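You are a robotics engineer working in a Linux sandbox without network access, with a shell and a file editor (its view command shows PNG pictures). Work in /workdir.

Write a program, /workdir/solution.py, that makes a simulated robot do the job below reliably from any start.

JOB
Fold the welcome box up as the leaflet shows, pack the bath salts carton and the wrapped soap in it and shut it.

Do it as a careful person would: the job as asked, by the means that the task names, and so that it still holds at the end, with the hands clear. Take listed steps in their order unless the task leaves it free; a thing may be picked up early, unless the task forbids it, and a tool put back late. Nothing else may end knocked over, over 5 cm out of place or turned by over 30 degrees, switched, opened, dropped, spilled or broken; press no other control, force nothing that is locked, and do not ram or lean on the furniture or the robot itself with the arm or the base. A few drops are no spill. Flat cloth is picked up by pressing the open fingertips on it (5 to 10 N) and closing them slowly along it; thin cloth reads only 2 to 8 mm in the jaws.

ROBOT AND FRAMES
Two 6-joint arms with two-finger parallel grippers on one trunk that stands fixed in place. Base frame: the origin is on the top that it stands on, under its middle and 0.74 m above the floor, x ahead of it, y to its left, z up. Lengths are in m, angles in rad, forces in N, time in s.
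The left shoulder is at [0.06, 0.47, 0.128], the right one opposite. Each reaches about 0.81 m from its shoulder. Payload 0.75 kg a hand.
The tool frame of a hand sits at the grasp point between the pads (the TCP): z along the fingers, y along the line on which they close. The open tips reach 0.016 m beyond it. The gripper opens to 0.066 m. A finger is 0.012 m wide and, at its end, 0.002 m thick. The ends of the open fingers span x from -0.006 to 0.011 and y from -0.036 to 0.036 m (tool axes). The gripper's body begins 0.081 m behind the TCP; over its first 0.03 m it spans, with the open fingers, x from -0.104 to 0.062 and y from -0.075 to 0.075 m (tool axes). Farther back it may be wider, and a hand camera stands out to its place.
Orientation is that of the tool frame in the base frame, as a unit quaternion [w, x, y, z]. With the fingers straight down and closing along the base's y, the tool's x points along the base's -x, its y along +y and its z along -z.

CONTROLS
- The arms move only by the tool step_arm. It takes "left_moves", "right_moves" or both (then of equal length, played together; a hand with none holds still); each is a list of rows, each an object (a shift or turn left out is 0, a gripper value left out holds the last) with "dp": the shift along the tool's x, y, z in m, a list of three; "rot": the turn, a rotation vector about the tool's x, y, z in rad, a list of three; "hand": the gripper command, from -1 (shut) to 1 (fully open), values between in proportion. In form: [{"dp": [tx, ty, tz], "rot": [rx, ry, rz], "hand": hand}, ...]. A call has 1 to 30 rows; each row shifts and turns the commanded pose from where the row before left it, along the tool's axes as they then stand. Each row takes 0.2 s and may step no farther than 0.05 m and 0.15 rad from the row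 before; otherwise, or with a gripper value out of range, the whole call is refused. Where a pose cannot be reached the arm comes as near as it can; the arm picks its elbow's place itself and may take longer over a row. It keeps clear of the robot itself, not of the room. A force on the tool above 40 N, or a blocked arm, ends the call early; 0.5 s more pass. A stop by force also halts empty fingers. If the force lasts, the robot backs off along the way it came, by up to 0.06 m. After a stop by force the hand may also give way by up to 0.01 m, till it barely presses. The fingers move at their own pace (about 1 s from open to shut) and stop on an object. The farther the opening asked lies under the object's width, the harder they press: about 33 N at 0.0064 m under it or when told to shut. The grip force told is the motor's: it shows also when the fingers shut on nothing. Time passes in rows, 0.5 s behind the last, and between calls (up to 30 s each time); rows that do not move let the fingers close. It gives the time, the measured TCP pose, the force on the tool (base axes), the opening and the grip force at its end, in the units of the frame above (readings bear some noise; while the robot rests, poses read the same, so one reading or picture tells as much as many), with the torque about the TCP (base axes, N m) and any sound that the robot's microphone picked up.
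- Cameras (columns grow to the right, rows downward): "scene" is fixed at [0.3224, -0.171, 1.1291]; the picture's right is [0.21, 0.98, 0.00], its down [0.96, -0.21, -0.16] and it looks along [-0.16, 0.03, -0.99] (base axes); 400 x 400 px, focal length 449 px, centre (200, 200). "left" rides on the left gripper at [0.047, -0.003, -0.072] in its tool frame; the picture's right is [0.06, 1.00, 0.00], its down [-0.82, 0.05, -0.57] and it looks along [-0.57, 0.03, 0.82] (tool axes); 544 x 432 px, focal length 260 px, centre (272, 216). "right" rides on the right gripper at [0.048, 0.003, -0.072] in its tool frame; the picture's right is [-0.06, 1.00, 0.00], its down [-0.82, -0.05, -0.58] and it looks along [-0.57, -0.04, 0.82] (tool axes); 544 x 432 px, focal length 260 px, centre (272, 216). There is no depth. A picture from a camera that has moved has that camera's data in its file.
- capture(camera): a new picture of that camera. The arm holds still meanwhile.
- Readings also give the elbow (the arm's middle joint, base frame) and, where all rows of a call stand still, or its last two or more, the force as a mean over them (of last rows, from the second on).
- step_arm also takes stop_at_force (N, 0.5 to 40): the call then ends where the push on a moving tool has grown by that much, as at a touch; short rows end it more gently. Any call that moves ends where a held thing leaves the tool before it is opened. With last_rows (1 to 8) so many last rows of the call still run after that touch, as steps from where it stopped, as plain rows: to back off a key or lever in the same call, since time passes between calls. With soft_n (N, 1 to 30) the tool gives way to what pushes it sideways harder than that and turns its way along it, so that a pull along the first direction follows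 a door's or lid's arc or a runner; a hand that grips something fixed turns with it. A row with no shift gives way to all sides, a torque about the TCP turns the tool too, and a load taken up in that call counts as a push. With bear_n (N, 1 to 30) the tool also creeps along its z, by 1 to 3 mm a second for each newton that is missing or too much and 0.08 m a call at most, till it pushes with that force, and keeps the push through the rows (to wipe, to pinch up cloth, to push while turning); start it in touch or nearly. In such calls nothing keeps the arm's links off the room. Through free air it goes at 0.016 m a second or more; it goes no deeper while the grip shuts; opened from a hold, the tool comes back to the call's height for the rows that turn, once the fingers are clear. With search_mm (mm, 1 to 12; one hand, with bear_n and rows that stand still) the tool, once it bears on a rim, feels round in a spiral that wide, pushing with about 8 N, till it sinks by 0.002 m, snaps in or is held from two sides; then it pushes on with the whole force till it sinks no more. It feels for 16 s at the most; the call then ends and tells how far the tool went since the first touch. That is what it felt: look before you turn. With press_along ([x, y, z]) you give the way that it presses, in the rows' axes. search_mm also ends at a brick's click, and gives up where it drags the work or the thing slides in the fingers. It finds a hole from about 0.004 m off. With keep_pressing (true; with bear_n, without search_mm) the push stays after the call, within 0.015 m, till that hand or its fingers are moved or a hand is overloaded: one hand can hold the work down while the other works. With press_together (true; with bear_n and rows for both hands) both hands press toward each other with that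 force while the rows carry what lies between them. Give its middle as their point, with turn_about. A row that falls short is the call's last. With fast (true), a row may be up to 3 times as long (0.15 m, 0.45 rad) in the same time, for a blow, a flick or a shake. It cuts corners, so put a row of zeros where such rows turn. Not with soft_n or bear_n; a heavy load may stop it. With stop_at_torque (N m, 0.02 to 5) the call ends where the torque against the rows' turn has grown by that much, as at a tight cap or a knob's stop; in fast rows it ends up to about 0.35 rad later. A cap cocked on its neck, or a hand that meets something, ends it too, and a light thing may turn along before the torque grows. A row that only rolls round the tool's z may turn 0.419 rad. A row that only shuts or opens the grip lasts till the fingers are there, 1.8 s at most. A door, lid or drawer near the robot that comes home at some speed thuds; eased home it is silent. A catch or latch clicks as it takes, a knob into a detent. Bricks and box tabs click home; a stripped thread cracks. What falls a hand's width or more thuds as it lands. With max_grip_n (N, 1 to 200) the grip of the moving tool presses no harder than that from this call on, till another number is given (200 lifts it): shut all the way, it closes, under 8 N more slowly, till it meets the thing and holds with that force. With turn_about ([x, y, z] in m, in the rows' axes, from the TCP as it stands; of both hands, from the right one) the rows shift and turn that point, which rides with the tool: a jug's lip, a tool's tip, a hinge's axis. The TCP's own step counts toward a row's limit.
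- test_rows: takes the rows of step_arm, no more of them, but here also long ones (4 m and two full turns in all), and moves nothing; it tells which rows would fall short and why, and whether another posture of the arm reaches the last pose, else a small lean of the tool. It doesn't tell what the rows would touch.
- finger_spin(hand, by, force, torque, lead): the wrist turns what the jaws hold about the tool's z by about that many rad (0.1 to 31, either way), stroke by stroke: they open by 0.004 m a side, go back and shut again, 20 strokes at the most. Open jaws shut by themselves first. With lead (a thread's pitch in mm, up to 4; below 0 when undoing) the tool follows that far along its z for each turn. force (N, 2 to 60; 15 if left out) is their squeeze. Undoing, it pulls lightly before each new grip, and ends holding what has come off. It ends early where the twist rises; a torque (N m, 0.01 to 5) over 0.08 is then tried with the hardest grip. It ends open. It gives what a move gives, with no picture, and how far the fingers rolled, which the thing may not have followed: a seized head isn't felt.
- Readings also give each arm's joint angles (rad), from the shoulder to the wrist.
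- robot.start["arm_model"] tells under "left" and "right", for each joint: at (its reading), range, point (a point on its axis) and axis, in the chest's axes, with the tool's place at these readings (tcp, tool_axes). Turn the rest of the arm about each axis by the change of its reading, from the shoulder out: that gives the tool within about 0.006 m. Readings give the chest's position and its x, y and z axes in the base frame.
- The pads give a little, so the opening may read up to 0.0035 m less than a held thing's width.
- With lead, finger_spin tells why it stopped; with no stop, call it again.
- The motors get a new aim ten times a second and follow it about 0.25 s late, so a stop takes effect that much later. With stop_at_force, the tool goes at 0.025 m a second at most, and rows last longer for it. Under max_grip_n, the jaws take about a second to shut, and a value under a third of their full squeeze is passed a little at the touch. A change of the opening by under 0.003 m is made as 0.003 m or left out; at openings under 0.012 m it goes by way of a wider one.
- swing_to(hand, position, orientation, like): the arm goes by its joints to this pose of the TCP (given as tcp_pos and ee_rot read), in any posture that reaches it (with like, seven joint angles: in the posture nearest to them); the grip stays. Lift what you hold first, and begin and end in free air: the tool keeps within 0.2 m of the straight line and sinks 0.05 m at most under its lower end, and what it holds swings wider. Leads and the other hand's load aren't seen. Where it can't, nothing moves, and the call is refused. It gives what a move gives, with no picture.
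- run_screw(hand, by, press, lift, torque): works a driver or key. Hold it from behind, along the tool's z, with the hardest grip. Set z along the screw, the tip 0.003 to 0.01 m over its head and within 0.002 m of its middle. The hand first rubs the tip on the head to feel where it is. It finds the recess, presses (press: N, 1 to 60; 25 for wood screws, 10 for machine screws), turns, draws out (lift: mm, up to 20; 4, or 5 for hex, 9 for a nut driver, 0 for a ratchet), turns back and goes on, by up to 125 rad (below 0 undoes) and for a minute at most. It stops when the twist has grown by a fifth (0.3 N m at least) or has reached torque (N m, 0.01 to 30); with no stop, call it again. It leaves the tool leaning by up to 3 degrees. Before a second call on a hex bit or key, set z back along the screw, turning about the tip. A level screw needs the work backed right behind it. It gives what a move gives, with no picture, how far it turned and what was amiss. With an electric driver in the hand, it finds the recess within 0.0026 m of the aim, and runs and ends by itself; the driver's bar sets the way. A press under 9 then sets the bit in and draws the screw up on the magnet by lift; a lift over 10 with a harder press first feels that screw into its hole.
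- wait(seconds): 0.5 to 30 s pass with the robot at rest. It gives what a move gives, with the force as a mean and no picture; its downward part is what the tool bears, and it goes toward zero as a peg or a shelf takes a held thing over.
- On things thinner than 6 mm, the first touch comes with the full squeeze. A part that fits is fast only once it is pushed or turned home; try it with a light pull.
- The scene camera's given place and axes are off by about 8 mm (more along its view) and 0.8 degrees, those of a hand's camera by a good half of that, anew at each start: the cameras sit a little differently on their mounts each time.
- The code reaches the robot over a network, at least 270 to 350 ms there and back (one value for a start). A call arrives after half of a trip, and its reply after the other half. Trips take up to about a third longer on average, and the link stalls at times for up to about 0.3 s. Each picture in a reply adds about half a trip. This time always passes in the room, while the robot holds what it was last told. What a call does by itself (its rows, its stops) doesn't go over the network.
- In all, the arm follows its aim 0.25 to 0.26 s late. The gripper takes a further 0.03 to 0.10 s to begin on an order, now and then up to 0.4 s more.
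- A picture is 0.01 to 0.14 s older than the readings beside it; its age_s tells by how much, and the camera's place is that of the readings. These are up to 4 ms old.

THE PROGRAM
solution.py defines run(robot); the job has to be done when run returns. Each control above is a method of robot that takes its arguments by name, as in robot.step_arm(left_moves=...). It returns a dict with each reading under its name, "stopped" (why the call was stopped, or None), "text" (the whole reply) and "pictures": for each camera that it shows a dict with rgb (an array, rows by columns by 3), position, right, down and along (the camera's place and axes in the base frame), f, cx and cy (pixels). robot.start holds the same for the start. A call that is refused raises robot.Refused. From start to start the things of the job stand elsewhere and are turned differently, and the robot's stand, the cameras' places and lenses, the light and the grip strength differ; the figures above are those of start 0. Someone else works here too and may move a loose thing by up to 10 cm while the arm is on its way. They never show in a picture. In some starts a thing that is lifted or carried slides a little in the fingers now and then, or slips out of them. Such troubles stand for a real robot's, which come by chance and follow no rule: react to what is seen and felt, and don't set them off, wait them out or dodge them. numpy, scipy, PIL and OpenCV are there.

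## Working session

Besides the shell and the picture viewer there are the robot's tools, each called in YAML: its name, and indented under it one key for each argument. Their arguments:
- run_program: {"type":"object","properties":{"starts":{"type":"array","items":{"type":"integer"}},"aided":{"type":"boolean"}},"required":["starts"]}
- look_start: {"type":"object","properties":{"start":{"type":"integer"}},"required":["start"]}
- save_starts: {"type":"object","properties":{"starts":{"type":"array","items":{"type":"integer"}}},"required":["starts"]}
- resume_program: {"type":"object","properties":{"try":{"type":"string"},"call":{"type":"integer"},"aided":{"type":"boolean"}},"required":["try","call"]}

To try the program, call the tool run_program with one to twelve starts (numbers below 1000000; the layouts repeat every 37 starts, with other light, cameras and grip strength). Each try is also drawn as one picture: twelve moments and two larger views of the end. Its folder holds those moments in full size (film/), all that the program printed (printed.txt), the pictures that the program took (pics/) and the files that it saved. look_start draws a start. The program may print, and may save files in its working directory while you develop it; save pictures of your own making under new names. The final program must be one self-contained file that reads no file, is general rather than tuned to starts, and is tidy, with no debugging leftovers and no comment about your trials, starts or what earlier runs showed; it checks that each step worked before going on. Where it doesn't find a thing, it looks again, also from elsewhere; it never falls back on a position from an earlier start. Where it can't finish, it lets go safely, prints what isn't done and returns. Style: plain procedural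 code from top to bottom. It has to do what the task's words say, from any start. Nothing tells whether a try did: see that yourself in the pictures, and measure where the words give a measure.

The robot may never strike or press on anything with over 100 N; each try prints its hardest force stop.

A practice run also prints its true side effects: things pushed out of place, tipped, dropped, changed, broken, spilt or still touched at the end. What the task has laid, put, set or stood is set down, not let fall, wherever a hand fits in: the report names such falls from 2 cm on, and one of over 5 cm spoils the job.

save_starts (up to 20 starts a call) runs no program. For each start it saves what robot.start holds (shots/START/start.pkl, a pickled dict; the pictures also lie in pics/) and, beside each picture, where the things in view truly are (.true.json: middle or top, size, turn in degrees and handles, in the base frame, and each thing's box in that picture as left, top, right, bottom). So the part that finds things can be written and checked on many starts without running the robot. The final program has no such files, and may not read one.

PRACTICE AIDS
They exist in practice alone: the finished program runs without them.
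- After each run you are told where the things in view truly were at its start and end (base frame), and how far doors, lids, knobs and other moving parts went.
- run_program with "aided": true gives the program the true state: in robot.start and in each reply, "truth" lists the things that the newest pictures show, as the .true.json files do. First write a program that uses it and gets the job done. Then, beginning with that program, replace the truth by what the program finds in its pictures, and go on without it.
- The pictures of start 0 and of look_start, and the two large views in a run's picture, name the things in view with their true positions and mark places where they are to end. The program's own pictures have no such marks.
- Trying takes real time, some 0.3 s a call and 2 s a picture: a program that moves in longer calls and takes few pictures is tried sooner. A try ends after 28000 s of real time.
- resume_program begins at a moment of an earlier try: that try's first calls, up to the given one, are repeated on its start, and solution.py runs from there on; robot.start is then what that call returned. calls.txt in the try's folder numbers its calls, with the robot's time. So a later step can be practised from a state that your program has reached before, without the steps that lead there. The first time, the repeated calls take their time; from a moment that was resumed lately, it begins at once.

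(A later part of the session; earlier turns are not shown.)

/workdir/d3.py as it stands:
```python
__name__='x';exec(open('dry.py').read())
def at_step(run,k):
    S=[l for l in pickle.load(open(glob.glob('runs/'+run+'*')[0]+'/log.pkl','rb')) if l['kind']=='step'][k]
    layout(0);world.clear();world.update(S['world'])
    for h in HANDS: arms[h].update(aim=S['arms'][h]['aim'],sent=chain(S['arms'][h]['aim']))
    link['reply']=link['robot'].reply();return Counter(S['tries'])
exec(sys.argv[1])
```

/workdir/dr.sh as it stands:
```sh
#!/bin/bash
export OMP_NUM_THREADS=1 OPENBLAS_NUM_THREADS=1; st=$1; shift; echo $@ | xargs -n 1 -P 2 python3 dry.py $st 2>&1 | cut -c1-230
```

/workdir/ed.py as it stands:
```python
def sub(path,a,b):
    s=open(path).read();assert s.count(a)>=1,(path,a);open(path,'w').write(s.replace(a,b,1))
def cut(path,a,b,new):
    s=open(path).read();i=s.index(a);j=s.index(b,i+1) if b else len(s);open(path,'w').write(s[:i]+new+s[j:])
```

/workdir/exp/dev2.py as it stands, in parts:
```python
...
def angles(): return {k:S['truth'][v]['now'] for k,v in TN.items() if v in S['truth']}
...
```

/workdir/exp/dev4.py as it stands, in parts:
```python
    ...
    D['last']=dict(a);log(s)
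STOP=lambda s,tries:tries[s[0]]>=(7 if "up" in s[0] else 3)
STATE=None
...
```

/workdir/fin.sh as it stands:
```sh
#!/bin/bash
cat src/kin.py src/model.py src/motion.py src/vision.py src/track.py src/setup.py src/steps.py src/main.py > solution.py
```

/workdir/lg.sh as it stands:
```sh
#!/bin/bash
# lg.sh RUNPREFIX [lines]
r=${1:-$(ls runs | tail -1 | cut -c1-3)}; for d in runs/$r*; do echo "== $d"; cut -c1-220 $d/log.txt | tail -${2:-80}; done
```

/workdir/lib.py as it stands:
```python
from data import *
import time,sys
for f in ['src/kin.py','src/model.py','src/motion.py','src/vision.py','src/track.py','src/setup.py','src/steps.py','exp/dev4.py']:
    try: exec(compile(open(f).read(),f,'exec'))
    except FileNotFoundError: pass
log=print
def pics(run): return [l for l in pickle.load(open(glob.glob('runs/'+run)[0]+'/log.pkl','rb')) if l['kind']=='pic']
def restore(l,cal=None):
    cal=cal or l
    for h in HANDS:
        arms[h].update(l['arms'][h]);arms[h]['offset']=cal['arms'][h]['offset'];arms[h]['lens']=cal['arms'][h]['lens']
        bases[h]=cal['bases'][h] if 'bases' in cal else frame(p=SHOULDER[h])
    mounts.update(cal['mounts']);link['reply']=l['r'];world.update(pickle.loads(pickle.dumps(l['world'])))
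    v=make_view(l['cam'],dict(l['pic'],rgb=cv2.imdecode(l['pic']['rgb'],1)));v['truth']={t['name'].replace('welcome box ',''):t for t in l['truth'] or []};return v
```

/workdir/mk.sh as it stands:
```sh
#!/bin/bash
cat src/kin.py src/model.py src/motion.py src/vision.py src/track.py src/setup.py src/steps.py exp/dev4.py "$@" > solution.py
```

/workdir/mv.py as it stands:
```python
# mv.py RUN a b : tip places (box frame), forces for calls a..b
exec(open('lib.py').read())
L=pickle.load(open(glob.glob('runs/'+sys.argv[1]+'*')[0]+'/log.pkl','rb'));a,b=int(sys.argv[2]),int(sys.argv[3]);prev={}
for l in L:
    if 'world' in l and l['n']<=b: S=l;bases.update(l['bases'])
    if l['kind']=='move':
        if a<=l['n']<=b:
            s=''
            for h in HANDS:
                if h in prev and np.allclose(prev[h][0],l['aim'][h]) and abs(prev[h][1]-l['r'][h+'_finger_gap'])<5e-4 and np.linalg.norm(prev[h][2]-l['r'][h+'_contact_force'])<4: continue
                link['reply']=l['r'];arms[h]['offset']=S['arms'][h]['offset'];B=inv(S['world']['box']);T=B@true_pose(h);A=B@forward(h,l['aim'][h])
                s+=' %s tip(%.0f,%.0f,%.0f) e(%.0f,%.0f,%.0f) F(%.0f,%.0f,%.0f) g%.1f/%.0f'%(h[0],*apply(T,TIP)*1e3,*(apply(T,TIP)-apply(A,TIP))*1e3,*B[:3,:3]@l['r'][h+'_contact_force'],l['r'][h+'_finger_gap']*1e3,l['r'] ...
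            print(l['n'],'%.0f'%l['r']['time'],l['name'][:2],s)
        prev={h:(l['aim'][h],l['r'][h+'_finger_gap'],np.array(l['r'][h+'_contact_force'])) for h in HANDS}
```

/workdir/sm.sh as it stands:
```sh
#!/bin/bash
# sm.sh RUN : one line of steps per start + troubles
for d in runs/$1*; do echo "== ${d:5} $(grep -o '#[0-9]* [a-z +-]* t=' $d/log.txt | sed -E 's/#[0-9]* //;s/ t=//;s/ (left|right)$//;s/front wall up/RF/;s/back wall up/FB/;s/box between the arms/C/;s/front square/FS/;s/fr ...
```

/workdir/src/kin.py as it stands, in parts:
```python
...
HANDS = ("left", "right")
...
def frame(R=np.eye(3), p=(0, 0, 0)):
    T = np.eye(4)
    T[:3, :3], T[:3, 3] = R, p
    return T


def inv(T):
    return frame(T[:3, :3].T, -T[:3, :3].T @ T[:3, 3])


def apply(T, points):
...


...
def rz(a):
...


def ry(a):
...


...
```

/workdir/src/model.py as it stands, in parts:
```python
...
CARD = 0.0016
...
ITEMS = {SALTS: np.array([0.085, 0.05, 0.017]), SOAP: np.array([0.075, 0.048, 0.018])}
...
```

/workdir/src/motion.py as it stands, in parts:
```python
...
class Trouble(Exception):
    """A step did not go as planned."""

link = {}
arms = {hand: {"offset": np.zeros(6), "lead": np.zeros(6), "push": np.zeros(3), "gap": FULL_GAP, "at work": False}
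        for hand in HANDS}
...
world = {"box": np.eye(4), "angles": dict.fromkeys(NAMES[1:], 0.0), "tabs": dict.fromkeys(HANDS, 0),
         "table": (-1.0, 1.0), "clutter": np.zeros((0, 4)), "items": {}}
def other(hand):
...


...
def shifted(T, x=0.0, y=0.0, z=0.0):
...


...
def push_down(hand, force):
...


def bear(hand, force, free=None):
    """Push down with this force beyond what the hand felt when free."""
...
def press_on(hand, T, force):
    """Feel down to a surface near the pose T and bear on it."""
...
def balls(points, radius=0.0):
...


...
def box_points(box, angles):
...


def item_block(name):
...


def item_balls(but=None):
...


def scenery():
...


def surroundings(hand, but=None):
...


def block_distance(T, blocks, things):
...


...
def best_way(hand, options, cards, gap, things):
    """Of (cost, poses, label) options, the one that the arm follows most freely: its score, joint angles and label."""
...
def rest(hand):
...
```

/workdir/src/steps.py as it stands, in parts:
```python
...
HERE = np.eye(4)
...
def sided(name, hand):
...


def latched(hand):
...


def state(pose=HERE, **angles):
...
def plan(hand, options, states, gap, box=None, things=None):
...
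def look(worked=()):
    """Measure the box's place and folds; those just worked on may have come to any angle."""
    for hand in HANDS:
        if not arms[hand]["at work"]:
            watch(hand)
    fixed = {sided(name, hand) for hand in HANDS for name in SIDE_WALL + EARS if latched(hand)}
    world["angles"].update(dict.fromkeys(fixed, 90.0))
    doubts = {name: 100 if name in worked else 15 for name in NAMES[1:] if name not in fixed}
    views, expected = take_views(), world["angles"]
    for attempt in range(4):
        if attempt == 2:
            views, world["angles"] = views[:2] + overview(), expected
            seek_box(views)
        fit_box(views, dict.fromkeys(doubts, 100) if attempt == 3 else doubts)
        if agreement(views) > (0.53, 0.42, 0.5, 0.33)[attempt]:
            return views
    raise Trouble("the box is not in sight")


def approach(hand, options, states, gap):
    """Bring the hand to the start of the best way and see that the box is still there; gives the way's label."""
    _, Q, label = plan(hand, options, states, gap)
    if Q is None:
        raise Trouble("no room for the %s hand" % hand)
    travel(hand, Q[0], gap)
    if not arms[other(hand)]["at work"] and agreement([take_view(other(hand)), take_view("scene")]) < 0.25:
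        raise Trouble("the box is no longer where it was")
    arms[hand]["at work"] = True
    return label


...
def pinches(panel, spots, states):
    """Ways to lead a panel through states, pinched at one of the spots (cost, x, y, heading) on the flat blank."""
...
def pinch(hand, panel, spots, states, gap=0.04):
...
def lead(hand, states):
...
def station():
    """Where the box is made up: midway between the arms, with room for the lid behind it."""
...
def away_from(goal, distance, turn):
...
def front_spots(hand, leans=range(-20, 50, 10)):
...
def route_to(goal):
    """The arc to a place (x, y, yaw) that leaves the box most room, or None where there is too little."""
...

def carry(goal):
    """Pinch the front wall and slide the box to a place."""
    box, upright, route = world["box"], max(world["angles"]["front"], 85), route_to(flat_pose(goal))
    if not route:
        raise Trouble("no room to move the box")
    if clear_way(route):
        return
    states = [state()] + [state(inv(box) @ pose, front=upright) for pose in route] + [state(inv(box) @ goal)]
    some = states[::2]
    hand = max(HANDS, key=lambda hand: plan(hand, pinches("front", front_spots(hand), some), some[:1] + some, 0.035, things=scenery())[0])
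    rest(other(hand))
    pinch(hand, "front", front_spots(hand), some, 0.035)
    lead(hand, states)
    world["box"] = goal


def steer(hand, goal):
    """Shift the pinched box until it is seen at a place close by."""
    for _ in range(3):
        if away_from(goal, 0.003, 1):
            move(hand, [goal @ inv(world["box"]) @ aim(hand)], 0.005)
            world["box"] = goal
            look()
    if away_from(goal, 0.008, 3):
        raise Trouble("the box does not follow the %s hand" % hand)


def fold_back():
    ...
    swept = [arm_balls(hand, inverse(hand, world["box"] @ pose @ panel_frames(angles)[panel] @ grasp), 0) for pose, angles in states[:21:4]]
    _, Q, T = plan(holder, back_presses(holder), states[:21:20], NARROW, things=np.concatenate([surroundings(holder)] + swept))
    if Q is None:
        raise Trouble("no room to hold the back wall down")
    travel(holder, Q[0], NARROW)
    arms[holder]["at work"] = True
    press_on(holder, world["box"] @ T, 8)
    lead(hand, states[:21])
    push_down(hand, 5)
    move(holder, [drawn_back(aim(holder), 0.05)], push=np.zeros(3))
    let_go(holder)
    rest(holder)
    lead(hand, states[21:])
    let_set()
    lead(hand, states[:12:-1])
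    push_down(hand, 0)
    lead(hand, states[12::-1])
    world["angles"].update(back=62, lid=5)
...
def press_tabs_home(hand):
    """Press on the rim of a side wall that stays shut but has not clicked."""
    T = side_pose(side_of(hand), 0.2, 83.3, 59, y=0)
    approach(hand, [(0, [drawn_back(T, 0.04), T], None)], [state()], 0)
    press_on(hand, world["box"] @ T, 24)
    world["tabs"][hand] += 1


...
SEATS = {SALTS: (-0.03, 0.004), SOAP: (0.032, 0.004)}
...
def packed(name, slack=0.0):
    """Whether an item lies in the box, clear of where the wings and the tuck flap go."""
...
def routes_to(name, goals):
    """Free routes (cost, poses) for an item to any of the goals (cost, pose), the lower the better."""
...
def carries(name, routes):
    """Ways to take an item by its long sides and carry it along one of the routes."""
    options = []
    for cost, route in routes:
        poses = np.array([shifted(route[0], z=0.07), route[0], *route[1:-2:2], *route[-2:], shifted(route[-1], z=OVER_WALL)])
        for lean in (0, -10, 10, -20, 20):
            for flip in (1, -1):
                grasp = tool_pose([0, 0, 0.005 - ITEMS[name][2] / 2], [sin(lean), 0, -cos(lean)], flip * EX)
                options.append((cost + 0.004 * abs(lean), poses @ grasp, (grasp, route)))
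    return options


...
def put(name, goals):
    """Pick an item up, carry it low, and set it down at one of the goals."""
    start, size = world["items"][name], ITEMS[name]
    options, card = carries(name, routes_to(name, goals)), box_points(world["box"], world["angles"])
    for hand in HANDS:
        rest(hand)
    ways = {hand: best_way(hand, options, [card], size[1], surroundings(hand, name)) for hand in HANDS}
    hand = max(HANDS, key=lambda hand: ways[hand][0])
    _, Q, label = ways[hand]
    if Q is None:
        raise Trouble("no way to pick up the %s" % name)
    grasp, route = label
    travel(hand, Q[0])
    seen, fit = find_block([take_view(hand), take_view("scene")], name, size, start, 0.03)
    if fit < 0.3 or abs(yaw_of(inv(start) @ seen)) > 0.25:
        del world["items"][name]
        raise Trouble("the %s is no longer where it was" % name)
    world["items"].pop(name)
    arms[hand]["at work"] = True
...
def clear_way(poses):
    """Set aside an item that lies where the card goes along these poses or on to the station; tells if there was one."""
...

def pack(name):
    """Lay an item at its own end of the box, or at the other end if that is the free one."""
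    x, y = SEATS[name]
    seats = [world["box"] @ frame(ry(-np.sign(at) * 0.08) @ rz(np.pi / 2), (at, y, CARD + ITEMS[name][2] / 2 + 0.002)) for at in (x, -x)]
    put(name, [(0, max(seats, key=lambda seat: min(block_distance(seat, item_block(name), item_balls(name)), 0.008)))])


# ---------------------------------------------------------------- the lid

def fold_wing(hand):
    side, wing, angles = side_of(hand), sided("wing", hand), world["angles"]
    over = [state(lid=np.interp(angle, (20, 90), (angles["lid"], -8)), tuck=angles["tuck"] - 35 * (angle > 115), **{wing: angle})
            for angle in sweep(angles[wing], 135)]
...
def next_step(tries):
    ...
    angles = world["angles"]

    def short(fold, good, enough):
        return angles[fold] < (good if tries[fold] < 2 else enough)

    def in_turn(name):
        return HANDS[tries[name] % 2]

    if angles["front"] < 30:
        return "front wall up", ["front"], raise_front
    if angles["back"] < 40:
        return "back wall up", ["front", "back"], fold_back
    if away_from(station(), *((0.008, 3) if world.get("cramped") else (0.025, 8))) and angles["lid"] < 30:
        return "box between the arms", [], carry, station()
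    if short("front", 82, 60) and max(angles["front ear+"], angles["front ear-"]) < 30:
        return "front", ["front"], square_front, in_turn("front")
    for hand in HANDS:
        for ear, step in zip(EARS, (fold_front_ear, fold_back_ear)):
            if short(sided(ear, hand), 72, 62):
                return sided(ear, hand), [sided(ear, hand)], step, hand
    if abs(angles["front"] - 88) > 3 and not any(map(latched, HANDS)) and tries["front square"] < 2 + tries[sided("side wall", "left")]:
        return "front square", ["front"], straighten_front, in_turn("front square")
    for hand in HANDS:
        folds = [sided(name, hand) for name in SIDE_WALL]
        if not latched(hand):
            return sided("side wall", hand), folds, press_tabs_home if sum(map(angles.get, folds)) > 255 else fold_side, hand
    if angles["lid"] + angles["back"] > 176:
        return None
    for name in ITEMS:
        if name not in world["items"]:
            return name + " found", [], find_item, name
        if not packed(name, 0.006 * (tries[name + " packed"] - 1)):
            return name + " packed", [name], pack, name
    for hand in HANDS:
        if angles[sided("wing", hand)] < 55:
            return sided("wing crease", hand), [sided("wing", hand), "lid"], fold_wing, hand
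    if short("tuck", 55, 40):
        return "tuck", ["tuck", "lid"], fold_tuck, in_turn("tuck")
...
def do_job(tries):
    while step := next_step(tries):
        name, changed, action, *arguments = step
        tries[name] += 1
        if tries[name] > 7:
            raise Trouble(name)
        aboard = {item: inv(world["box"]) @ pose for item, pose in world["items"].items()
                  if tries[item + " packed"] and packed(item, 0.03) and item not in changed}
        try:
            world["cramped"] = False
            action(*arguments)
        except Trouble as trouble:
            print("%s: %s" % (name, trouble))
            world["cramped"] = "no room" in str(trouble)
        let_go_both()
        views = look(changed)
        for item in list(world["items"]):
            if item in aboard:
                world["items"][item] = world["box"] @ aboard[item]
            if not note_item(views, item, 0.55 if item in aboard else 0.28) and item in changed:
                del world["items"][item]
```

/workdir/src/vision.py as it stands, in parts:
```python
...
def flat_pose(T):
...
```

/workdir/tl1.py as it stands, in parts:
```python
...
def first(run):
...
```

```bash
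cd /workdir; ./sm.sh 068; grep -H FORCE runs/068*/log.txt | cut -c10-100
```

```text
== 068_start103 RF RF RF RF RF FB FB C front fe- be- fe+ be+ S- S- S+ pB pW w- w+ tuck q- q+ L end  t=1407
== 068_start104 RF RF RF RF RF FB FB C front fe- be- fe+ be+ S- S- S+ pB pW w- w+ tuck q- q+ L end  t=1303
== 068_start107 RF RF RF RF RF RF RF FB FB C front fe- be- fe+ be+ S- S+ S+ pB pW C pW pW pW  t=1199
682   PRINT wrapped soap packed: no way to pick up the wrapped soap do_job pack put 
693   PRINT wrapped soap packed: no way to pick up the wrapped soap do_job pack put 
700 stopped
== 068_start78 RF RF RF FB C front fe+ be+ fe- be- S+ S+ S+ S- pB pW w+ w- tuck q+ q- L end  t=1218
== 068_start80 RF RF RF RF FB FB C front fe- be- fe+ be+ S- S+ pB pW w- w+ tuck q- q+ L end  t=1360
== 068_start81 RF RF RF RF FB C front fe+ be+ fe- be- S+ S+ S- pB pW C fW pW w+ w- tuck q+ q- L end  t=1356
510   ! ['stopped in row 29 (right hand): the force on the tool passed its limit at 42 N (the readin']
513   PRINT wrapped soap packed: stopped in row 29 (right hand): the force on the tool passed its limit at 42 N (the readings are from after the stop)
== 068_start82 RF RF RF RF FB FB C C C C  t=403
211   PRINT box between the arms: no room for the left hand do_job carry pinch approach 
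221   PRINT box between the arms: no room for the left hand do_job carry pinch approach 
231   PRINT box between the arms: no room for the left hand do_job carry pinch approach 
237 stopped
== 068_start83 RF RF RF RF RF FB C front fe+ be+ fe- be- S+ S+ S- S- pB pW w+ w- tuck q+ q- L end  t=1319
== 068_start87 RF RF RF RF RF FB C front fe+ be+ fe- be- S+ S+ fe- S- pB pW w+ w- tuck q+ q- L end  t=1333
== 068_start88 RF RF RF RF RF FB FB C front fe- be- fe+ be+ S- S+ pB pW w- w+ tuck q- q+ L end  t=1365
== 068_start93 RF RF RF RF FB FB FB C front fe+ be+ fe- be- S+ S- pB fW pW C w+ w- tuck q+ q- L end  t=1368
88   PRINT front wall up: the right hand missed the wrapped soap do_job raise_front clear_way put 
== 068_start99 RF RF RF RF FB FB C front fe- be- fe+ be+ S- S- S+ pB pW w- w+ tuck q- q+ L end  t=1245
start103/log.txt:559   FORCE right [-2.2, -7.7, 15.6]
start107/log.txt:410   FORCE right [-3.5, -15.0, 8.3]
start107/log.txt:641   FORCE left [-4.1, 5.1, 33.7]
start107/log.txt:642   FORCE left [-6.0, 4.1, 36.2]
start80/log.txt:310   FORCE left [-2.2, 17.5, 10.2]
start87/log.txt:461   FORCE left [-1.0, 3.5, 13.8]
start87/log.txt:536   FORCE right [-0.8, -4.1, 14.4]
start88/log.txt:480   FORCE left [-2.3, 4.7, 15.9]
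start88/log.txt:529   FORCE right [-3.4, -9.7, 18.6]
start93/log.txt:459   FORCE left [-1.7, 4.1, 14.8]
start93/log.txt:504   FORCE right [-0.7, -4.8, 14.8]
```

```bash
cd /workdir && ./lg.sh 068_start107 200 | cut -c1-150| sed -n '1,16p;34,60p'; python3 mv.py 068_start107 604 645; echo; ./lg.sh 068_start81 200 | cut -c1-150| sed -n '28,42p'; python3 mv.py 068_start81 478 513
```

```text
== runs/068_start107
62 ready [ 0.033 -0.167 -1.965] edge -0.075 {'b': array([0.075, 0.154, 0.029]), 'w': array([0.376, 0.153, 0.705])}
62 #0 front wall up t=89 cpu=14 p22
84   look 0.53 (33,-167,-113) err(-0,-0,0) F=0/0
84 #1 front wall up t=133 cpu=21 p27
107   look 0.52 (33,-167,-113) err(-1,0,-0) F=0/0
107 #2 front wall up t=176 cpu=28 p32
130   look 0.52 (33,-167,-113) err(-1,0,-0) F=0/0
130 #3 front wall up t=217 cpu=36 p37
158   look 0.54 (9,-190,-113) err(-1,0,0) F=0/0
158 #4 front wall up t=265 cpu=39 p42
179   look 0.52 (-4,-203,-112) err(-1,1,-0) F=0/0
179 #5 front wall up t=296 cpu=43 p47
200   look 0.52 (-6,-204,-112) err(-1,-0,-0) F=0/0
200 #6 front wall up t=326 cpu=49 p52
216   look 0.51 (-6,-201,-112) err(-0,1,0) F=54/55
455 #15 side wall- left t=793 cpu=87 p97
494   ! ['stopped in row 1 (left hand): the held thing left the tool; the commanded pose is now the ']
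496   ! ['stopped in row 1 (left hand): the held thing left the tool; the commanded pose is now the ']
497   ! ['stopped in row 1 (left hand): the held thing left the tool; the commanded pose is now the ']
502   ! ['heard: click, click']
517   look 0.51 (196,-9,-91) err(1,0,0) B=85 L=-5/-6 fe-=90/90 be-=90/90 o-=90/90 r-=90/88 i-=90/92
517 #16 side wall+ right t=894 cpu=91 p102
545   ! ['stopped in row 2 (right hand): the held thing left the tool; the commanded pose is now the']
548   ! ['stopped in row 1 (right hand): the held thing left the tool; the commanded pose is now the']
550   ! ['stopped in row 1 (right hand): the held thing left the tool; the commanded pose is now the']
569   look 0.54 (199,-7,-90) err(1,1,-1) fe+=84/90 be+=84 o+=90/90 r+=58/74 i+=90/102
569 #17 side wall+ right t=976 cpu=93 p107
593   ! ['heard: click, click']
609   look 0.55 (199,-7,-90) err(1,1,-0) fe+=90/90 be+=90/90 o+=90/90 r+=90/87 i+=90/93
609 #18 bath salts carton packed bath salts carton t=1040 cpu=95 p112
631   look 0.56 (200,-7,-90) err(1,1,-0)
631 #19 wrapped soap packed wrapped soap t=1078 cpu=98 p117
641   FORCE left [-4.1, 5.1, 33.7]
642   FORCE left [-6.0, 4.1, 36.2]
660   look 0.44 (176,-207,-56) err(1,1,0) L=15/17 w-=12/11 r-=90/97 i-=90/83
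660 #20 box between the arms t=1126 cpu=112 p125
678   look 0.54 (192,4,-90) err(0,2,-1) r-=90/97 i-=90/83
678 #21 wrapped soap packed wrapped soap t=1166 cpu=114 p130
682   PRINT wrapped soap packed: no way to pick up the wrapped soap do_job pack put 
689   look 0.55 (192,4,-90) err(0,1,-1) r-=90/97 i-=90/83
689 #22 wrapped soap packed wrapped soap t=1183 cpu=116 p133
693   PRINT wrapped soap packed: no way to pick up the wrapped soap do_job pack put 
604 1036 st  r tip(84,-27,88) e(-1,-2,2) F(-2,1,-1) g65.8/0
605 1038 sw  r tip(111,-56,157) e(1,1,-1) F(-3,1,1) g65.8/0
606 1040 sw  r tip(147,-84,214) e(0,1,-1) F(-2,1,2) g65.8/0
610 1045 sw  l tip(-205,-10,266) e(-0,0,-1) F(0,1,-2) g65.5/0
611 1047 sw  l tip(-270,22,329) e(-0,-0,-1) F(1,1,-2) g65.5/0
612 1048 sw  r tip(198,-15,265) e(0,-0,-0) F(0,-1,-2) g65.8/0
613 1050 sw  r tip(257,20,327) e(-0,-0,-1) F(0,-0,-2) g65.8/0
614 1053 sw  l tip(-191,-183,75) e(0,0,0) F(0,-1,1) g65.5/0
617 1057 st  l tip(-191,-182,5) e(1,1,0) F(1,-0,3) g65.5/0
618 1059 st  l tip(-191,-181,4) e(1,2,-1) F(-0,-0,4) g49.6/22
619 1064 st  l tip(-31,3,19) e(-0,-1,-0) F(-0,1,1) g49.6/22
620 1066 st  l tip(-30,3,9) e(0,-1,0) F(-0,1,1) g49.6/21
621 1067 st  l tip(-31,3,8) e(-1,-1,-1) F(-1,-0,0) g55.4/0
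622 1068 st  l tip(-30,3,34) e(-0,-1,0) F(-0,-0,-2) g55.4/0
623 1070 st  l tip(-26,-14,84) e(0,1,-1) F(0,0,-2) g55.4/0
624 1071 st  l tip(-25,-15,86) e(1,0,1) F(3,1,-1) g66.1/0
625 1073 sw  l tip(-79,-51,167) e(-0,-0,-0) F(4,-1,1) g66.1/0
626 1075 sw  l tip(-147,-85,214) e(0,-0,-1) F(3,1,1) g66.1/0
627 1076 sw  r tip(199,-14,266) e(1,1,-0) F(-0,1,2) g65.8/0
628 1078 sw  r tip(147,-85,215) e(0,0,0) F(0,-1,2) g65.8/0
632 1083 sw  l tip(-205,-11,266) e(0,-0,-1) F(1,-0,-2) g66.1/0
633 1084 sw  l tip(-270,22,330) e(-0,-0,-0) F(0,-0,-2) g66.1/0
634 1086 sw  r tip(198,-15,265) e(-0,-0,-1) F(-1,-1,-2) g65.8/0
635 1088 sw  r tip(256,20,328) e(-1,0,-1) F(-1,-0,-1) g65.8/0
636 1091 sw  l tip(-230,122,76) e(-0,0,1) F(0,0,1) g66.1/0
639 1094 st  l tip(-230,123,6) e(-1,1,1) F(0,0,1) g66.1/0
640 1096 st  l tip(-231,124,5) e(-1,1,0) F(0,-0,8) g47.3/21
641 1102 st  l tip(52,-8,61) e(20,-12,42) F(-5,-4,34) g47.3/21
642 1103 st  l tip(57,-10,60) e(25,-14,51) F(-4,-6,36) g47.3/21
643 1105 st  l tip(38,-1,15) e(6,-5,6) F(1,-1,8) g54.5/1
644 1106 st  l tip(33,3,35) e(1,-1,1) F(0,0,-3) g54.2/0
645 1107 st  l tip(28,-6,88) e(0,-0,0) F(0,-0,-2) g54.2/0

421   ! ['heard: click, click']
432   look 0.55 (268,-1,91) err(1,0,0) fe+=90/90 be+=90/90 o+=90/90 r+=90/88 i+=90/91
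432 #13 side wall- right t=742 cpu=66 p87
461   ! ['stopped in row 1 (right hand): the held thing left the tool; the commanded pose is now the']
464   ! ['heard: click, click']
480   look 0.56 (270,-1,92) err(0,0,1) fe-=90/90 o-=90/90 r-=90/88 i-=90/92
480 #14 bath salts carton packed bath salts carton t=815 cpu=67 p92
500   look 0.55 (270,-1,91) err(0,0,1)
500 #15 wrapped soap packed wrapped soap t=849 cpu=70 p97
510   ! ['stopped in row 29 (right hand): the force on the tool passed its limit at 42 N (the readin']
513   PRINT wrapped soap packed: stopped in row 29 (right hand): the force on the tool passed its limit at 42 N (the readings are from after the stop)
530   look 0.48 (298,210,107) err(-1,-1,-0)
530 #16 box between the arms t=915 cpu=84 p105
545   look 0.56 (260,-1,90) err(-0,-0,-0)
545 #17 wrapped soap found wrapped soap t=949 cpu=85 p110
481 820 sw  l tip(264,41,330) e(-0,-0,-0) F(-2,-1,2) g65.5/0
482 822 sw  r tip(-258,57,328) e(0,-0,-1) F(2,-2,1) g66.1/0
483 824 sw  r tip(-225,86,197) e(-0,-0,-0) F(-1,-1,2) g66.1/0
484 825 sw  r tip(-247,146,75) e(0,-1,0) F(0,-1,2) g66.1/0
487 829 st  r tip(-246,147,6) e(0,-0,1) F(0,-0,1) g66.1/0
488 831 st  r tip(-246,147,5) e(0,0,-0) F(-0,-0,6) g49.3/16
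489 836 st  r tip(-30,6,18) e(0,2,-0) F(0,-1,-0) g49.3/16
490 838 st  r tip(-30,6,9) e(0,2,0) F(1,-1,3) g49.3/15
491 839 st  r tip(-30,6,8) e(0,2,-1) F(1,-1,2) g56.3/0
492 840 st  r tip(-29,6,34) e(1,2,0) F(-0,1,-2) g56.3/0
493 842 st  r tip(-27,-5,85) e(-1,0,-3) F(-2,1,-2) g56.3/0
494 844 sw  l tip(147,-85,215) e(0,-0,-0) F(1,3,-2) g65.5/0
495 845 st  r tip(-27,-5,89) e(-1,0,1) F(-4,2,-1) g66.1/0
496 847 sw  r tip(-85,-54,154) e(-0,0,1) F(5,-4,2) g66.1/0
497 849 sw  r tip(-147,-85,215) e(1,0,0) F(3,-4,2) g66.1/0
501 854 sw  l tip(264,42,330) e(0,-0,-0) F(-0,-2,1) g65.5/0
502 856 sw  r tip(-259,56,329) e(-1,-1,-0) F(2,-2,2) g66.1/0
503 859 sw  r tip(-202,109,244) e(-0,-1,-0) F(-0,-1,2) g66.1/0
504 861 sw  r tip(-184,189,157) e(-0,-1,-0) F(0,-0,2) g66.1/0
505 862 sw  r tip(-212,264,75) e(0,-1,0) F(1,-1,1) g66.1/0
508 866 st  r tip(-211,265,5) e(-0,0,0) F(1,0,0) g66.1/0
509 868 st  r tip(-211,265,4) e(-0,0,-1) F(0,-1,6) g47.3/16
510 875 st  r tip(42,-10,69) e(10,-14,51) F(-5,2,0) g47.3/15
511 882 st  r tip(-174,26,46) e(4,-0,6) F(3,-3,-2) g47.3/15
512 887 st  r tip(-207,265,9) e(5,0,4) F(1,-1,1) g47.3/15
513 888 st  r tip(-207,265,8) e(5,-0,3) F(1,-1,2) g66.1/0
```

```bash
cd /workdir && python3 d3.py "
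t=at_step('068_start82',-1)
box=world['box'];goal=station();print(flat_pose(box),flat_pose(goal),world['angles']['front'],world['angles']['back'],world['angles']['lid'],world['clutter'][:,0].min())
route=route_to(flat_pose(goal));print([flat_pose(p).round(3).tolist() for p in route[::3]])
states = [state()] + [state(inv(box) @ pose, front=85) for pose in route] + [state(inv(box) @ goal)];some=states[::2]
for h in HANDS: print(h);why(h,pinches('front',front_spots(h),some),some[:1]+some,0.035,things=scenery())
"; ./lg.sh 068_start93 200 | cut -c1-150| grep -v "held thing" | sed -n '2,17p;36,46p'; python3 mv.py 068_start93 62 88 | tail -9;  python3 mv.py 068_start80 306 314;./lg.sh 068_start80 200 | grep -A2 "FORCE"
```

```text
[ 0.088 -0.148 -2.062] [ 0.19   0.    -1.571] 57.75 66.47999999999999 1.4400000000000004 0.42022200585797764
[[0.088, -0.148, -2.062], [0.114, -0.111, -1.939], [0.139, -0.074, -1.817], [0.165, -0.037, -1.694], [0.19, 0.0, -1.571]]
left
    opt 8 room 0.38 things -46@1 card 37@8 [-1.8  0.1  1.5 -0.1  0.6 -0.7] [-1.4  0.5  2.   0.9  0.9  0.6]
    opt 10 room 0.12 things -48@1 card 33@8 [-1.8  0.1  1.7 -0.4  0.3 -1. ] [-1.4  0.4  2.2  1.2  0.7  0.8]
    opt 13 room -0.10 things -48@1 card 30@8 [-1.8 -0.   1.8 -1.6 -0.6 -2. ] [-1.4  0.4  2.4 -0.8  0.4 -1.2]
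    opt 13 room -0.10 things -48@1 card 30@1 [-1.8 -0.   1.8  1.5 -0.4  1.2] [-1.4  0.4  2.4  2.3  0.6  1.9]
right
    opt 8 room 0.01 things 12@8 card 37@1 [ 1.5 -0.1  1.9  2.2 -1.4 -0. ] [ 2.2  0.3  2.3  3.  -0.6  1.3]
    opt 6 room 0.01 things 3@8 card 38@8 [ 1.5 -0.   1.8  2.4 -1.5 -0. ] [ 2.1  0.3  2.2  3.  -0.8  1.1]
    opt 10 room 0.01 things 20@8 card 36@1 [ 1.4 -0.1  2.1  1.9 -1.3 -0. ] [ 2.3  0.2  2.4  3.  -0.3  1.4]
    opt 11 room 0.13 things -1@8 card 33@7 [ 1.4 -0.1  2.1 -1.2  0.3 -0. ] [ 2.3  0.2  2.4 -0.1  1.3  1.4]
60 ready [0.196 0.175 2.085] edge 0.377 {'b': array([ 0.235, -0.263,  1.469]), 'w': array([ 0.146, -0.193,  0.264])}
60 #0 front wall up t=86 cpu=14 p22
79   look 0.53 (195,175,120) err(0,0,0) F=0/0
79 #1 front wall up t=127 cpu=21 p27
88   PRINT front wall up: the right hand missed the wrapped soap do_job raise_front clear_way put 
95   look 0.53 (195,176,119) err(0,0,0) F=0/0
95 #2 front wall up t=156 cpu=26 p32
118   look 0.51 (344,166,117) err(-0,1,-1) F=0/0
118 #3 front wall up t=191 cpu=31 p37
134   look 0.51 (344,167,117) err(0,1,-0) F=56/55
134 #4 back wall up t=224 cpu=35 p42
171   look 0.48 (344,166,118) err(-0,2,-1) F=57 B=39 L=8/6
171 #5 back wall up t=299 cpu=43 p47
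208   look 0.48 (345,165,118) err(-0,1,-0) F=57 B=39
208 #6 back wall up t=374 cpu=49 p52
245   look 0.49 (345,165,118) err(-0,2,-0) F=58 B=63
504   FORCE right [-0.7, -4.8, 14.8]
520   look 0.55 (275,-8,94) err(0,1,-1) fe-=90/90 o-=90/90 r-=90/88 i-=90/93
520 #15 bath salts carton packed bath salts carton t=913 cpu=81 p97
539   look 0.57 (274,-8,94) err(0,2,-0)
539 #16 wrapped soap found wrapped soap t=947 cpu=83 p102
549   look 0.57 (274,-8,94) err(0,2,-1)
549 #17 wrapped soap packed wrapped soap t=959 cpu=85 p108
572   look 0.55 (278,-7,98) err(0,2,-0)
572 #18 box between the arms t=999 cpu=88 p113
588   look 0.56 (261,-0,90) err(-0,2,-0)
588 #19 wing crease+ left t=1024 cpu=90 p118
75 125 sw  r tip(-323,66,168) e(0,0,0) F(-1,2,-1) g66.0/0
76 127 sw  r tip(-170,0,215) e(-0,0,0) F(-2,5,-3) g66.0/0
80 134 sw  l tip(59,-63,328) e(-0,-1,0) F(2,0,-2) g66.0/0
81 137 sw  r tip(-388,190,329) e(-0,-1,-1) F(1,-2,2) g66.0/0
82 140 sw  r tip(-332,178,201) e(-0,0,0) F(-0,-1,1) g66.0/0
83 142 sw  r tip(-296,224,75) e(0,0,-0) F(-0,1,1) g66.0/0
86 145 st  r tip(-297,224,5) e(-0,0,0) F(0,1,2) g66.0/0
87 147 st  r tip(-297,223,4) e(-0,-0,-1) F(1,-0,1) g43.0/0
88 148 st  r tip(-297,223,4) e(-0,-0,-1) F(0,-1,1) g66.0/0
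306 554 sw  l tip(-119,-62,77) e(-0,0,-0) F(-3,-0,0) g34.7/0
307 556 st  l tip(-118,-63,28) e(1,0,-0) F(0,1,2) g34.7/0
308 558 st  l tip(-118,-63,27) e(1,0,-1) F(1,0,5) g1.1/22
309 564 st  l tip(-66,-31,30) e(-4,-0,-1) F(-7,-1,2) g1.1/22
310 566 st  l tip(-58,-40,30) e(-7,2,-0) F(-18,-2,10) g1.4/22
311 569 wa 
312 573 st  l tip(-86,-22,29) e(-1,-2,0) F(2,-1,-0) g1.1/22
313 574 st  l tip(-86,-21,29) e(-1,-1,0) F(3,0,-2) g32.2/0
314 576 st  l tip(-85,-21,83) e(-1,1,-0) F(1,1,-1) g32.2/0
310   FORCE left [-2.2, 17.5, 10.2]
324   look 0.49 (191,3,-91) err(-0,-2,0) F=86/86 fe-=82/82
324 #9 back ear- left t=588 cpu=71 p70
```

```bash
cd /workdir && python3 mv.py 068_start93 136 163 | cut -c1-130; echo; python3 mv.py 068_start93 213 234| cut -c1-130; ls runs/068_start93/film
```

```text
136 234 st  l tip(148,-86,214) e(2,0,-1) F(-1,-2,1) g35.0/0
137 236 sw  l tip(46,-106,72) e(1,-0,-0) F(2,2,0) g35.0/0
140 239 st  l tip(45,-77,32) e(-0,0,0) F(-1,-3,-0) g35.0/0
141 241 st  l tip(46,-75,30) e(1,2,-2) F(-1,-2,0) g0.9/31
142 244 st  l tip(45,-57,37) e(0,-1,-1) F(-3,-2,0) g0.9/31
143 246 st  r tip(-322,304,328) e(-2,1,-2) F(1,-1,2) g1.6/0
144 248 sw  r tip(-53,127,53) e(1,1,1) F(-3,2,0) g1.6/0
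145 250 st  r tip(-53,128,11) e(1,1,-0) F(-0,-0,2) g1.6/0
146 251 st  r tip(-53,128,6) e(1,1,-0) F(1,-1,1) g1.6/0
147 252 st  r tip(-54,128,5) e(1,1,-1) F(1,-0,1) g1.6/0
148 254 st  r tip(-54,128,4) e(1,1,-0) F(0,-0,3) g1.6/0
149 255 st  r tip(-53,128,4) e(1,1,1) F(-1,-1,3) g1.6/0
150 256 st  r tip(-53,128,4) e(1,1,1) F(-1,1,5) g1.6/0
151 257 st  r tip(-53,128,3) e(1,1,1) F(-1,1,8) g0.9/0
152 262 st  l tip(46,72,149) e(1,-4,1) F(-1,-1,2) g0.9/31
153 263 st 
154 264 st  r tip(-68,149,45) e(-1,0,-1) F(3,-2,-2) g1.6/0
155 266 st  r tip(-81,173,91) e(-0,1,-2) F(2,-3,-2) g1.6/0
156 268 st  r tip(-82,175,91) e(-1,3,-3) F(3,-2,-2) g66.0/0
157 270 sw  r tip(-320,302,329) e(0,-0,-0) F(0,-1,-2) g66.0/0
158 273 st  l tip(46,159,102) e(1,-1,-3) F(3,-1,1) g0.9/31
159 275 wa 
160 280 st  l tip(47,11,135) e(2,2,-5) F(3,1,-1) g0.9/31
161 281 st 
162 284 st  l tip(46,-55,39) e(1,1,1) F(0,-0,2) g0.9/32
163 290 st  l tip(46,-74,33) e(1,-0,0) F(3,2,1) g0.9/30

214 391 st  l tip(44,-75,32) e(-1,1,1) F(1,0,1) g35.0/0
215 392 st  l tip(45,-75,31) e(-0,1,-1) F(1,1,1) g0.9/31
216 394 st  l tip(44,-56,37) e(-1,0,-1) F(-5,-2,-1) g0.9/31
217 396 st  r tip(-316,308,328) e(-2,1,-2) F(1,-1,1) g2.5/0
218 399 sw  r tip(-54,127,53) e(-0,-0,1) F(-4,2,1) g2.5/0
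219 400 st  r tip(-54,127,11) e(0,0,-0) F(-0,0,2) g2.5/0
220 402 st  r tip(-54,127,7) e(-0,0,0) F(-1,-0,2) g2.5/0
221 403 st  r tip(-54,127,6) e(0,0,0) F(0,-0,2) g2.5/0
222 404 st  r tip(-54,127,5) e(0,0,1) F(-1,-1,3) g2.5/0
223 405 st  r tip(-54,127,5) e(0,-0,1) F(-1,1,3) g2.5/0
224 406 st  r tip(-54,127,4) e(1,-0,2) F(-1,3,6) g2.5/0
225 407 st  r tip(-54,127,4) e(1,-0,1) F(-3,4,12) g2.1/0
226 412 st  l tip(47,71,148) e(2,-4,-0) F(-1,-2,3) g0.9/31
227 413 st 
228 415 st  r tip(-67,149,45) e(-0,1,-1) F(3,-3,-2) g2.5/0
229 416 st  r tip(-81,173,92) e(-0,1,-1) F(2,-3,-0) g2.5/0
230 418 st  r tip(-82,175,92) e(-1,2,-2) F(3,-3,-1) g66.0/0
231 420 sw  r tip(-314,306,329) e(0,-1,-1) F(0,-0,-2) g66.0/0
232 423 st  l tip(47,162,101) e(2,2,-3) F(3,-1,3) g0.9/31
233 426 wa 
234 430 st  l tip(45,6,138) e(0,-3,-2) F(2,-0,2) g0.9/31
00_0s.png
01_100s.png
02_213s.png
03_462s.png
04_604s.png
05_747s.png
06_914s.png
07_961s.png
08_1025s.png
09_1124s.png
10_1247s.png
11_1369s.png
```

```bash
cd /workdir && for s in 103 83 78 99; do grep -A14 -m1 "side wall" runs/068_start$s/log.txt | grep -v "held thing" | cut -c1-150 | head -9; echo; done; n=$(grep "side wall" runs/068_start103/log.txt | sed -n 2p | cut -d' ' -f1); python3 mv.py 068_start103 $((n-26)) $((n+16)) | grep -v "sw " | cut -c1-120
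```

```text
439 #13 side wall- left t=780 cpu=101 p93
500   look 0.54 (185,-13,-90) err(-0,0,0) B=88 L=-10/-11 r+=-14/1 i+=16/-0 fe-=87/90 o-=89/90 r-=85/86 i-=101/93
500 #14 side wall- left t=878 cpu=104 p98
513   ! ['heard: click, click']
525   look 0.54 (185,-11,-90) err(-1,-1,0) r+=-15/1 i+=16/-0 o-=90/90 r-=90/96 i-=90/84
525 #15 side wall+ right t=912 cpu=106 p103
559   ! ['heard: click, click']
559   FORCE right [-2.2, -7.7, 15.6]
575   look 0.55 (187,-11,-89) err(0,-1,0) fe+=90/90 be+=90/90 o+=90/90 r+=90/88 i+=90/93 r-=90/96 i-=90/84

388 #12 side wall+ left t=660 cpu=77 p85
443   look 0.57 (261,-7,89) err(1,-0,1) B=87 L=-10/-10 fe+=85/90 be+=85/90 o+=91/90 r+=89/84 i+=57/96 fe-=78/80
443 #13 side wall+ left t=744 cpu=80 p90
477   ! ['heard: click, click']
490   look 0.57 (264,-8,90) err(0,-0,-0) fe+=90 be+=90/90 o+=90/90 r+=90/88 i+=90/93
490 #14 side wall- right t=817 cpu=82 p95
538   look 0.56 (267,-8,90) err(-0,-0,0) fe-=82/90 o-=89/90 r-=60/85 i-=113/94
538 #15 side wall- right t=888 cpu=85 p100
550   ! ['heard: click, click']

335 #10 side wall+ left t=563 cpu=59 p72
389   look 0.52 (257,-1,90) err(-0,0,0) B=83 L=-6 fe+=81/90 be+=80/89 o+=90/90 r+=94/83 i+=53/96
389 #11 side wall+ left t=646 cpu=63 p77
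436   look 0.49 (252,-0,91) err(1,3,1) L=-11 be+=81/89 o+=94/90 r+=82/86 i+=95/94
436 #12 side wall+ left t=721 cpu=68 p82
448   ! ['heard: click, click']
459   look 0.54 (255,0,91) err(-0,0,-0) fe+=90 be+=90/90 o+=90/90 r+=90/87 i+=90/92
459 #13 side wall- right t=753 cpu=70 p87
491   ! ['heard: click, click']

387 #12 side wall- left t=641 cpu=69 p82
447   look 0.50 (190,-1,-89) err(1,2,-0) B=83 L=-6 be-=84/89 o-=85/90 r-=95/84 i-=90/95
447 #13 side wall- left t=734 cpu=74 p87
460   ! ['heard: click, click']
472   look 0.54 (190,-0,-89) err(1,1,-0) fe-=90 be-=90/90 o-=90/90 r-=90/89 i-=90/91
472 #14 side wall+ right t=767 cpu=76 p92
506   ! ['heard: click, click']
522   look 0.55 (192,-2,-89) err(1,1,-0) fe+=90/90 be+=90/90 o+=90/90 r+=90/88 i+=90/92
522 #15 bath salts carton packed bath salts carton t=839 cpu=78 p97

474 843 st  l tip(-70,-12,52) e(-1,1,1) F(-3,-0,1) g57.4/0
475 844 st  l tip(-66,-13,40) e(0,0,0) F(-4,-0,1) g53.3/0
476 845 st  l tip(-67,-12,28) e(-0,1,1) F(-3,-0,2) g46.2/1
477 847 st  l tip(-73,-12,20) e(-1,1,1) F(-4,-0,2) g33.3/1
478 849 st  l tip(-78,-12,17) e(0,1,1) F(-3,-0,1) g21.8/1
479 850 st  l tip(-80,-13,18) e(1,0,1) F(3,1,0) g16.5/4
480 852 st  l tip(-84,-14,20) e(-1,-1,-1) F(0,-0,-0) g9.4/0
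481 853 st 
482 855 st  l tip(-82,-12,27) e(1,1,5) F(3,-0,0) g5.9/8
483 856 st  r tip(83,27,32) e(-0,3,4) F(1,1,0) g31.8/0
484 858 st  r tip(87,-10,65) e(3,3,-5) F(-0,0,-3) g31.8/0
485 860 st  l tip(-78,-11,20) e(5,2,12) F(-2,-1,11) g6.1/8
486 861 st  l tip(-77,-10,26) e(2,1,6) F(1,-1,-2) g6.1/8
487 863 st  l tip(-75,-10,28) e(3,2,8) F(-0,1,-3) g40.0/0
488 864 st  l tip(-76,-15,47) e(3,1,7) F(-0,0,-2) g40.0/0
489 865 st  l tip(-78,-27,100) e(2,-0,7) F(0,1,-1) g40.0/0
490 867 st  l tip(-78,-28,101) e(2,-1,8) F(1,-1,-2) g65.9/0
493 872 st  r tip(84,-11,69) e(0,2,-1) F(-1,-0,-1) g65.8/0
501 884 st  l tip(-155,-86,214) e(-1,1,-1) F(0,-0,0) g0.0/25
506 891 st  l tip(-83,0,67) e(0,0,-1) F(0,-0,1) g0.0/25
507 892 st  l tip(-84,0,63) e(-1,0,-0) F(1,1,1) g0.0/24
508 894 st  l tip(-84,0,61) e(-1,0,-1) F(-1,1,1) g0.0/25
509 894 st  l tip(-84,0,60) e(-0,0,-1) F(0,-0,2) g0.0/25
510 896 st  l tip(-84,0,60) e(-0,0,0) F(1,-0,2) g0.0/25
511 897 st  l tip(-83,1,59) e(-0,1,0) F(1,-0,3) g0.0/25
512 898 st  l tip(-83,1,59) e(0,1,1) F(0,-1,6) g0.0/24
513 899 st  l tip(-83,1,59) e(1,1,1) F(2,0,13) g0.0/25
514 900 st  l tip(-83,1,59) e(0,1,1) F(-0,0,19) g0.0/25
515 901 st 
516 902 st  l tip(-83,1,58) e(0,1,0) F(1,0,26) g0.0/25
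```

```bash
cd /workdir && python3 - <<'E'
from ed import *
import re
S='src/steps.py'
sub('src/motion.py','''link = {}
''','''class NoRoom(Trouble):
    """A step cannot be done where things now stand."""


link = {}
''')
s=open(S).read().replace('raise Trouble("no room','raise NoRoom("no room').replace('raise Trouble("no way to pick up','raise NoRoom("no room to pick up');open(S,'w').write(s)
sub(S,'world["cramped"] = "no room" in str(trouble)','world["cramped"] = isinstance(trouble, NoRoom)')
cut(S,'def carry(goal):','def steer(','''def carry(goal):
    """Pinch the front wall and slide the box to a place, or as far toward it as one hand can."""
    box, upright, route = world["box"], max(world["angles"]["front"], 85), route_to(flat_pose(goal))
    if not route:
        raise NoRoom("no room to move the box")
    if clear_way(route):
        return

    def way(count):
        return [state()] + [state(inv(box) @ pose, front=upright) for pose in route[:count]] + [state(inv(box) @ route[count - 1])]

    def merit(choice):
        hand, count = choice
        some = way(count)[::2]
        return 0.15 * count + plan(hand, pinches("front", front_spots(hand), some), some[:1] + some, 0.035, things=scenery())[0]

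    hand, count = max(product(HANDS, (13, 9, 5)), key=merit)
    rest(other(hand))
    pinch(hand, "front", front_spots(hand), way(count)[::2], 0.035)
    lead(hand, way(count))
    world["box"] = route[count - 1]


''')
sub(S,'''    push_down(hand, 5)
''','''    bear(hand, 6)
''')
sub(S,'''    press_on(hand, world["box"] @ T, 24)
''','''    press_on(hand, world["box"] @ T, 10)
    for _ in range(5):
        if not latched(hand):
            push_down(hand, 4 - arms[hand]["push"][2])
''')
sub(S,'route[0], *route[1:-2:2], *route[-2:], shifted','*route, shifted')
sub(S,'''    options, card = carries(name, routes_to(name, goals)), box_points(world["box"], world["angles"])
    for hand in HANDS:
        rest(hand)
    ways = {hand: best_way(hand, options, [card], size[1], surroundings(hand, name)) for hand in HANDS}
''','''    options, card = carries(name, routes_to(name, goals)), box_points(HERE, world["angles"])
    lid = balls(apply(world["box"], card[card[:, 2] > 0.062] * [1.2, 1, 1]))
    for hand in HANDS:
        rest(hand)
    ways = {hand: best_way(hand, options, [apply(world["box"], card)], size[1], np.r_[surroundings(hand, name), lid]) for hand in HANDS}
''')
cut(S,'def pack(name):','# ---------------------------------------------------------------- the lid','''def pack(name):
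    """Lay an item at a free end of the box; where the box hems it in, move the box away first."""
    x, y = SEATS[name]
    seats = [world["box"] @ frame(ry(-np.sign(at) * 0.08) @ rz(np.pi / 2), (at, y, CARD + ITEMS[name][2] / 2 + 0.002)) for at in (x, -x)]
    try:
        put(name, [(0, max(seats, key=lambda seat: min(block_distance(seat, item_block(name), item_balls(name)), 0.008)))])
    except NoRoom:
        aside = shifted(station(), y=-0.1 * np.sign(world["items"][name][1, 3]))
        carry(aside if away_from(aside, 0.03, 8) else station())


''')
cut(S,'    if angles["front"] < 30:','    if short("front", 82','''    tray = all(map(latched, HANDS))
    if tray and angles["lid"] + angles["back"] > 176:
        return None
    for name in ITEMS:
        if name not in world["items"] and (tray or tries[name + " found"] < 2):
            return name + " found", [], find_item, name
        if tray and not packed(name, 0.006 * (tries[name + " packed"] - 1)):
            return name + " packed", [name], pack, name
    if angles["front"] < 30:
        return "front wall up", ["front"], raise_front
    if angles["back"] < 50:
        return "back wall up", ["front", "back"], fold_back
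    if away_from(station(), *((0.008, 3) if world.get("cramped") else (0.025, 8))) and angles["lid"] < 30:
        return "box between the arms", [], carry, station()
''')
cut(S,'    if angles["lid"] + angles["back"] > 176:\n        return None\n    for name in ITEMS:\n        if name not in world["items"]:','    for hand in HANDS:\n        if angles[sided("wing", hand)] < 55','')
sub(S,'if tries[name] > 7:','if tries[name] > (14 if name.endswith("wall up") else 7):')
E
python3 d3.py "
for r,k in (('068_start107',19),('068_start107',21),('068_start81',15),('067_start44',-2),('068_start82',-1)):
    t=at_step(r,k);t0=time.time()
    for i in range(3):
        s=next_step(t);t[s[0]]+=1
        if s[2] not in(pack,carry): break
        s[2](*s[3:]);let_go_both();print(r,s[0],flat_pose(world['box']),{k[0]:flat_pose(v) for k,v in world['items'].items()},'%.0fs'%(time.time()-t0))
"; ./dr.sh - $(seq 0 36) > v/dry.txt; grep -v "S S P P w w T q q L |" v/dry.txt; grep -c "C(.*C(" v/dry.txt; tail -3 v/dry.txt
```

```text
068_start107 wrapped soap packed [ 0.2   -0.007 -1.564] {'b': array([0.203, 0.023, 0.007]), 'w': array([ 0.204, -0.039,  0.007])} 2s
068_start107 wrapped soap packed [ 0.19  -0.1   -1.571] {'b': array([ 0.196,  0.034, -0.005]), 'w': array([0.274, 0.084, 0.77 ])} 2s
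068_start107 bath salts carton packed [ 0.19   0.    -1.571] {'b': array([ 0.196,  0.034, -0.005]), 'w': array([0.274, 0.084, 0.77 ])} 4s
068_start107 wrapped soap packed [ 0.19  -0.1   -1.571] {'b': array([ 0.196,  0.034, -0.005]), 'w': array([0.274, 0.084, 0.77 ])} 6s
068_start81 wrapped soap packed [ 0.27  -0.001  1.596] {'b': array([ 0.267, -0.032,  0.03 ]), 'w': array([0.265, 0.03 , 0.025])} 2s
067_start44 bath salts carton packed [0.262 0.003 1.622] {'w': array([-0.011, -0.228, -0.617]), 'b': array([ 0.259, -0.027,  0.052])} 1s
067_start44 wrapped soap packed [0.262 0.003 1.622] {'b': array([ 0.259, -0.027,  0.052]), 'w': array([0.256, 0.035, 0.052])} 3s
068_start82 box between the arms [ 0.156 -0.049 -1.735] {'b': array([ 0.038,  0.258, -1.322]), 'w': array([ 0.326,  0.217, -0.059])} 0s
068_start82 box between the arms [ 0.179 -0.016 -1.625] {'b': array([ 0.038,  0.258, -1.322]), 'w': array([ 0.326,  0.217, -0.059])} 1s
068_start82 box between the arms [ 0.186 -0.005 -1.589] {'b': array([ 0.038,  0.258, -1.322]), 'w': array([ 0.326,  0.217, -0.059])} 1s
1
34 RF(29,3,76) RF FB(31,5,74) C(26,0,90) SF fe be fe be S S P P w w T q q L | 1004s cpu 11
35 RF[w 22,31] RF(-1,-20,-87) RF FB(8,-14,-114) FB C(19,0,-90) SF fe be fe be S S P P w w T q q L | 1137s cpu 18
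36 RF[b 35,30] RF[w 22,32] RF(-4,-19,-73) RF FB(8,-14,-114) FB C(19,0,-90) SF fe be fe be S S P P w w T q q L | 1222s cpu 19
```

```bash
cd /workdir && python3 - <<'E'
from ed import *
sub('src/steps.py','0.15 * count','0.22 * count')
sub('exp/dev4.py','(7 if "up" in s[0] else 3)','(12 if "up" in s[0] else 5)')
E
python3 d3.py "
t=at_step('068_start107',21)
for i in range(4):
    s=next_step(t);t[s[0]]+=1;ab={k:inv(world['box'])@v for k,v in world['items'].items() if packed(k,0.03)}
    s[2](*s[3:]);let_go_both();world['items'].update({k:world['box']@v for k,v in ab.items()});print(s[0],flat_pose(world['box']),{k[0]:flat_pose(v) for k,v in world['items'].items()})
"; ./mk.sh
```

```text
wrapped soap packed [ 0.19  -0.1   -1.571] {'b': array([ 0.194, -0.07 ,  0.   ]), 'w': array([0.274, 0.084, 0.77 ])}
wrapped soap packed [ 0.19   0.    -1.571] {'b': array([0.194, 0.03 , 0.   ]), 'w': array([0.274, 0.084, 0.77 ])}
wrapped soap packed [ 0.19  -0.1   -1.571] {'b': array([ 0.194, -0.07 ,  0.   ]), 'w': array([0.274, 0.084, 0.77 ])}
wrapped soap packed [ 0.19   0.    -1.571] {'b': array([0.194, 0.03 , 0.   ]), 'w': array([0.274, 0.084, 0.77 ])}
```

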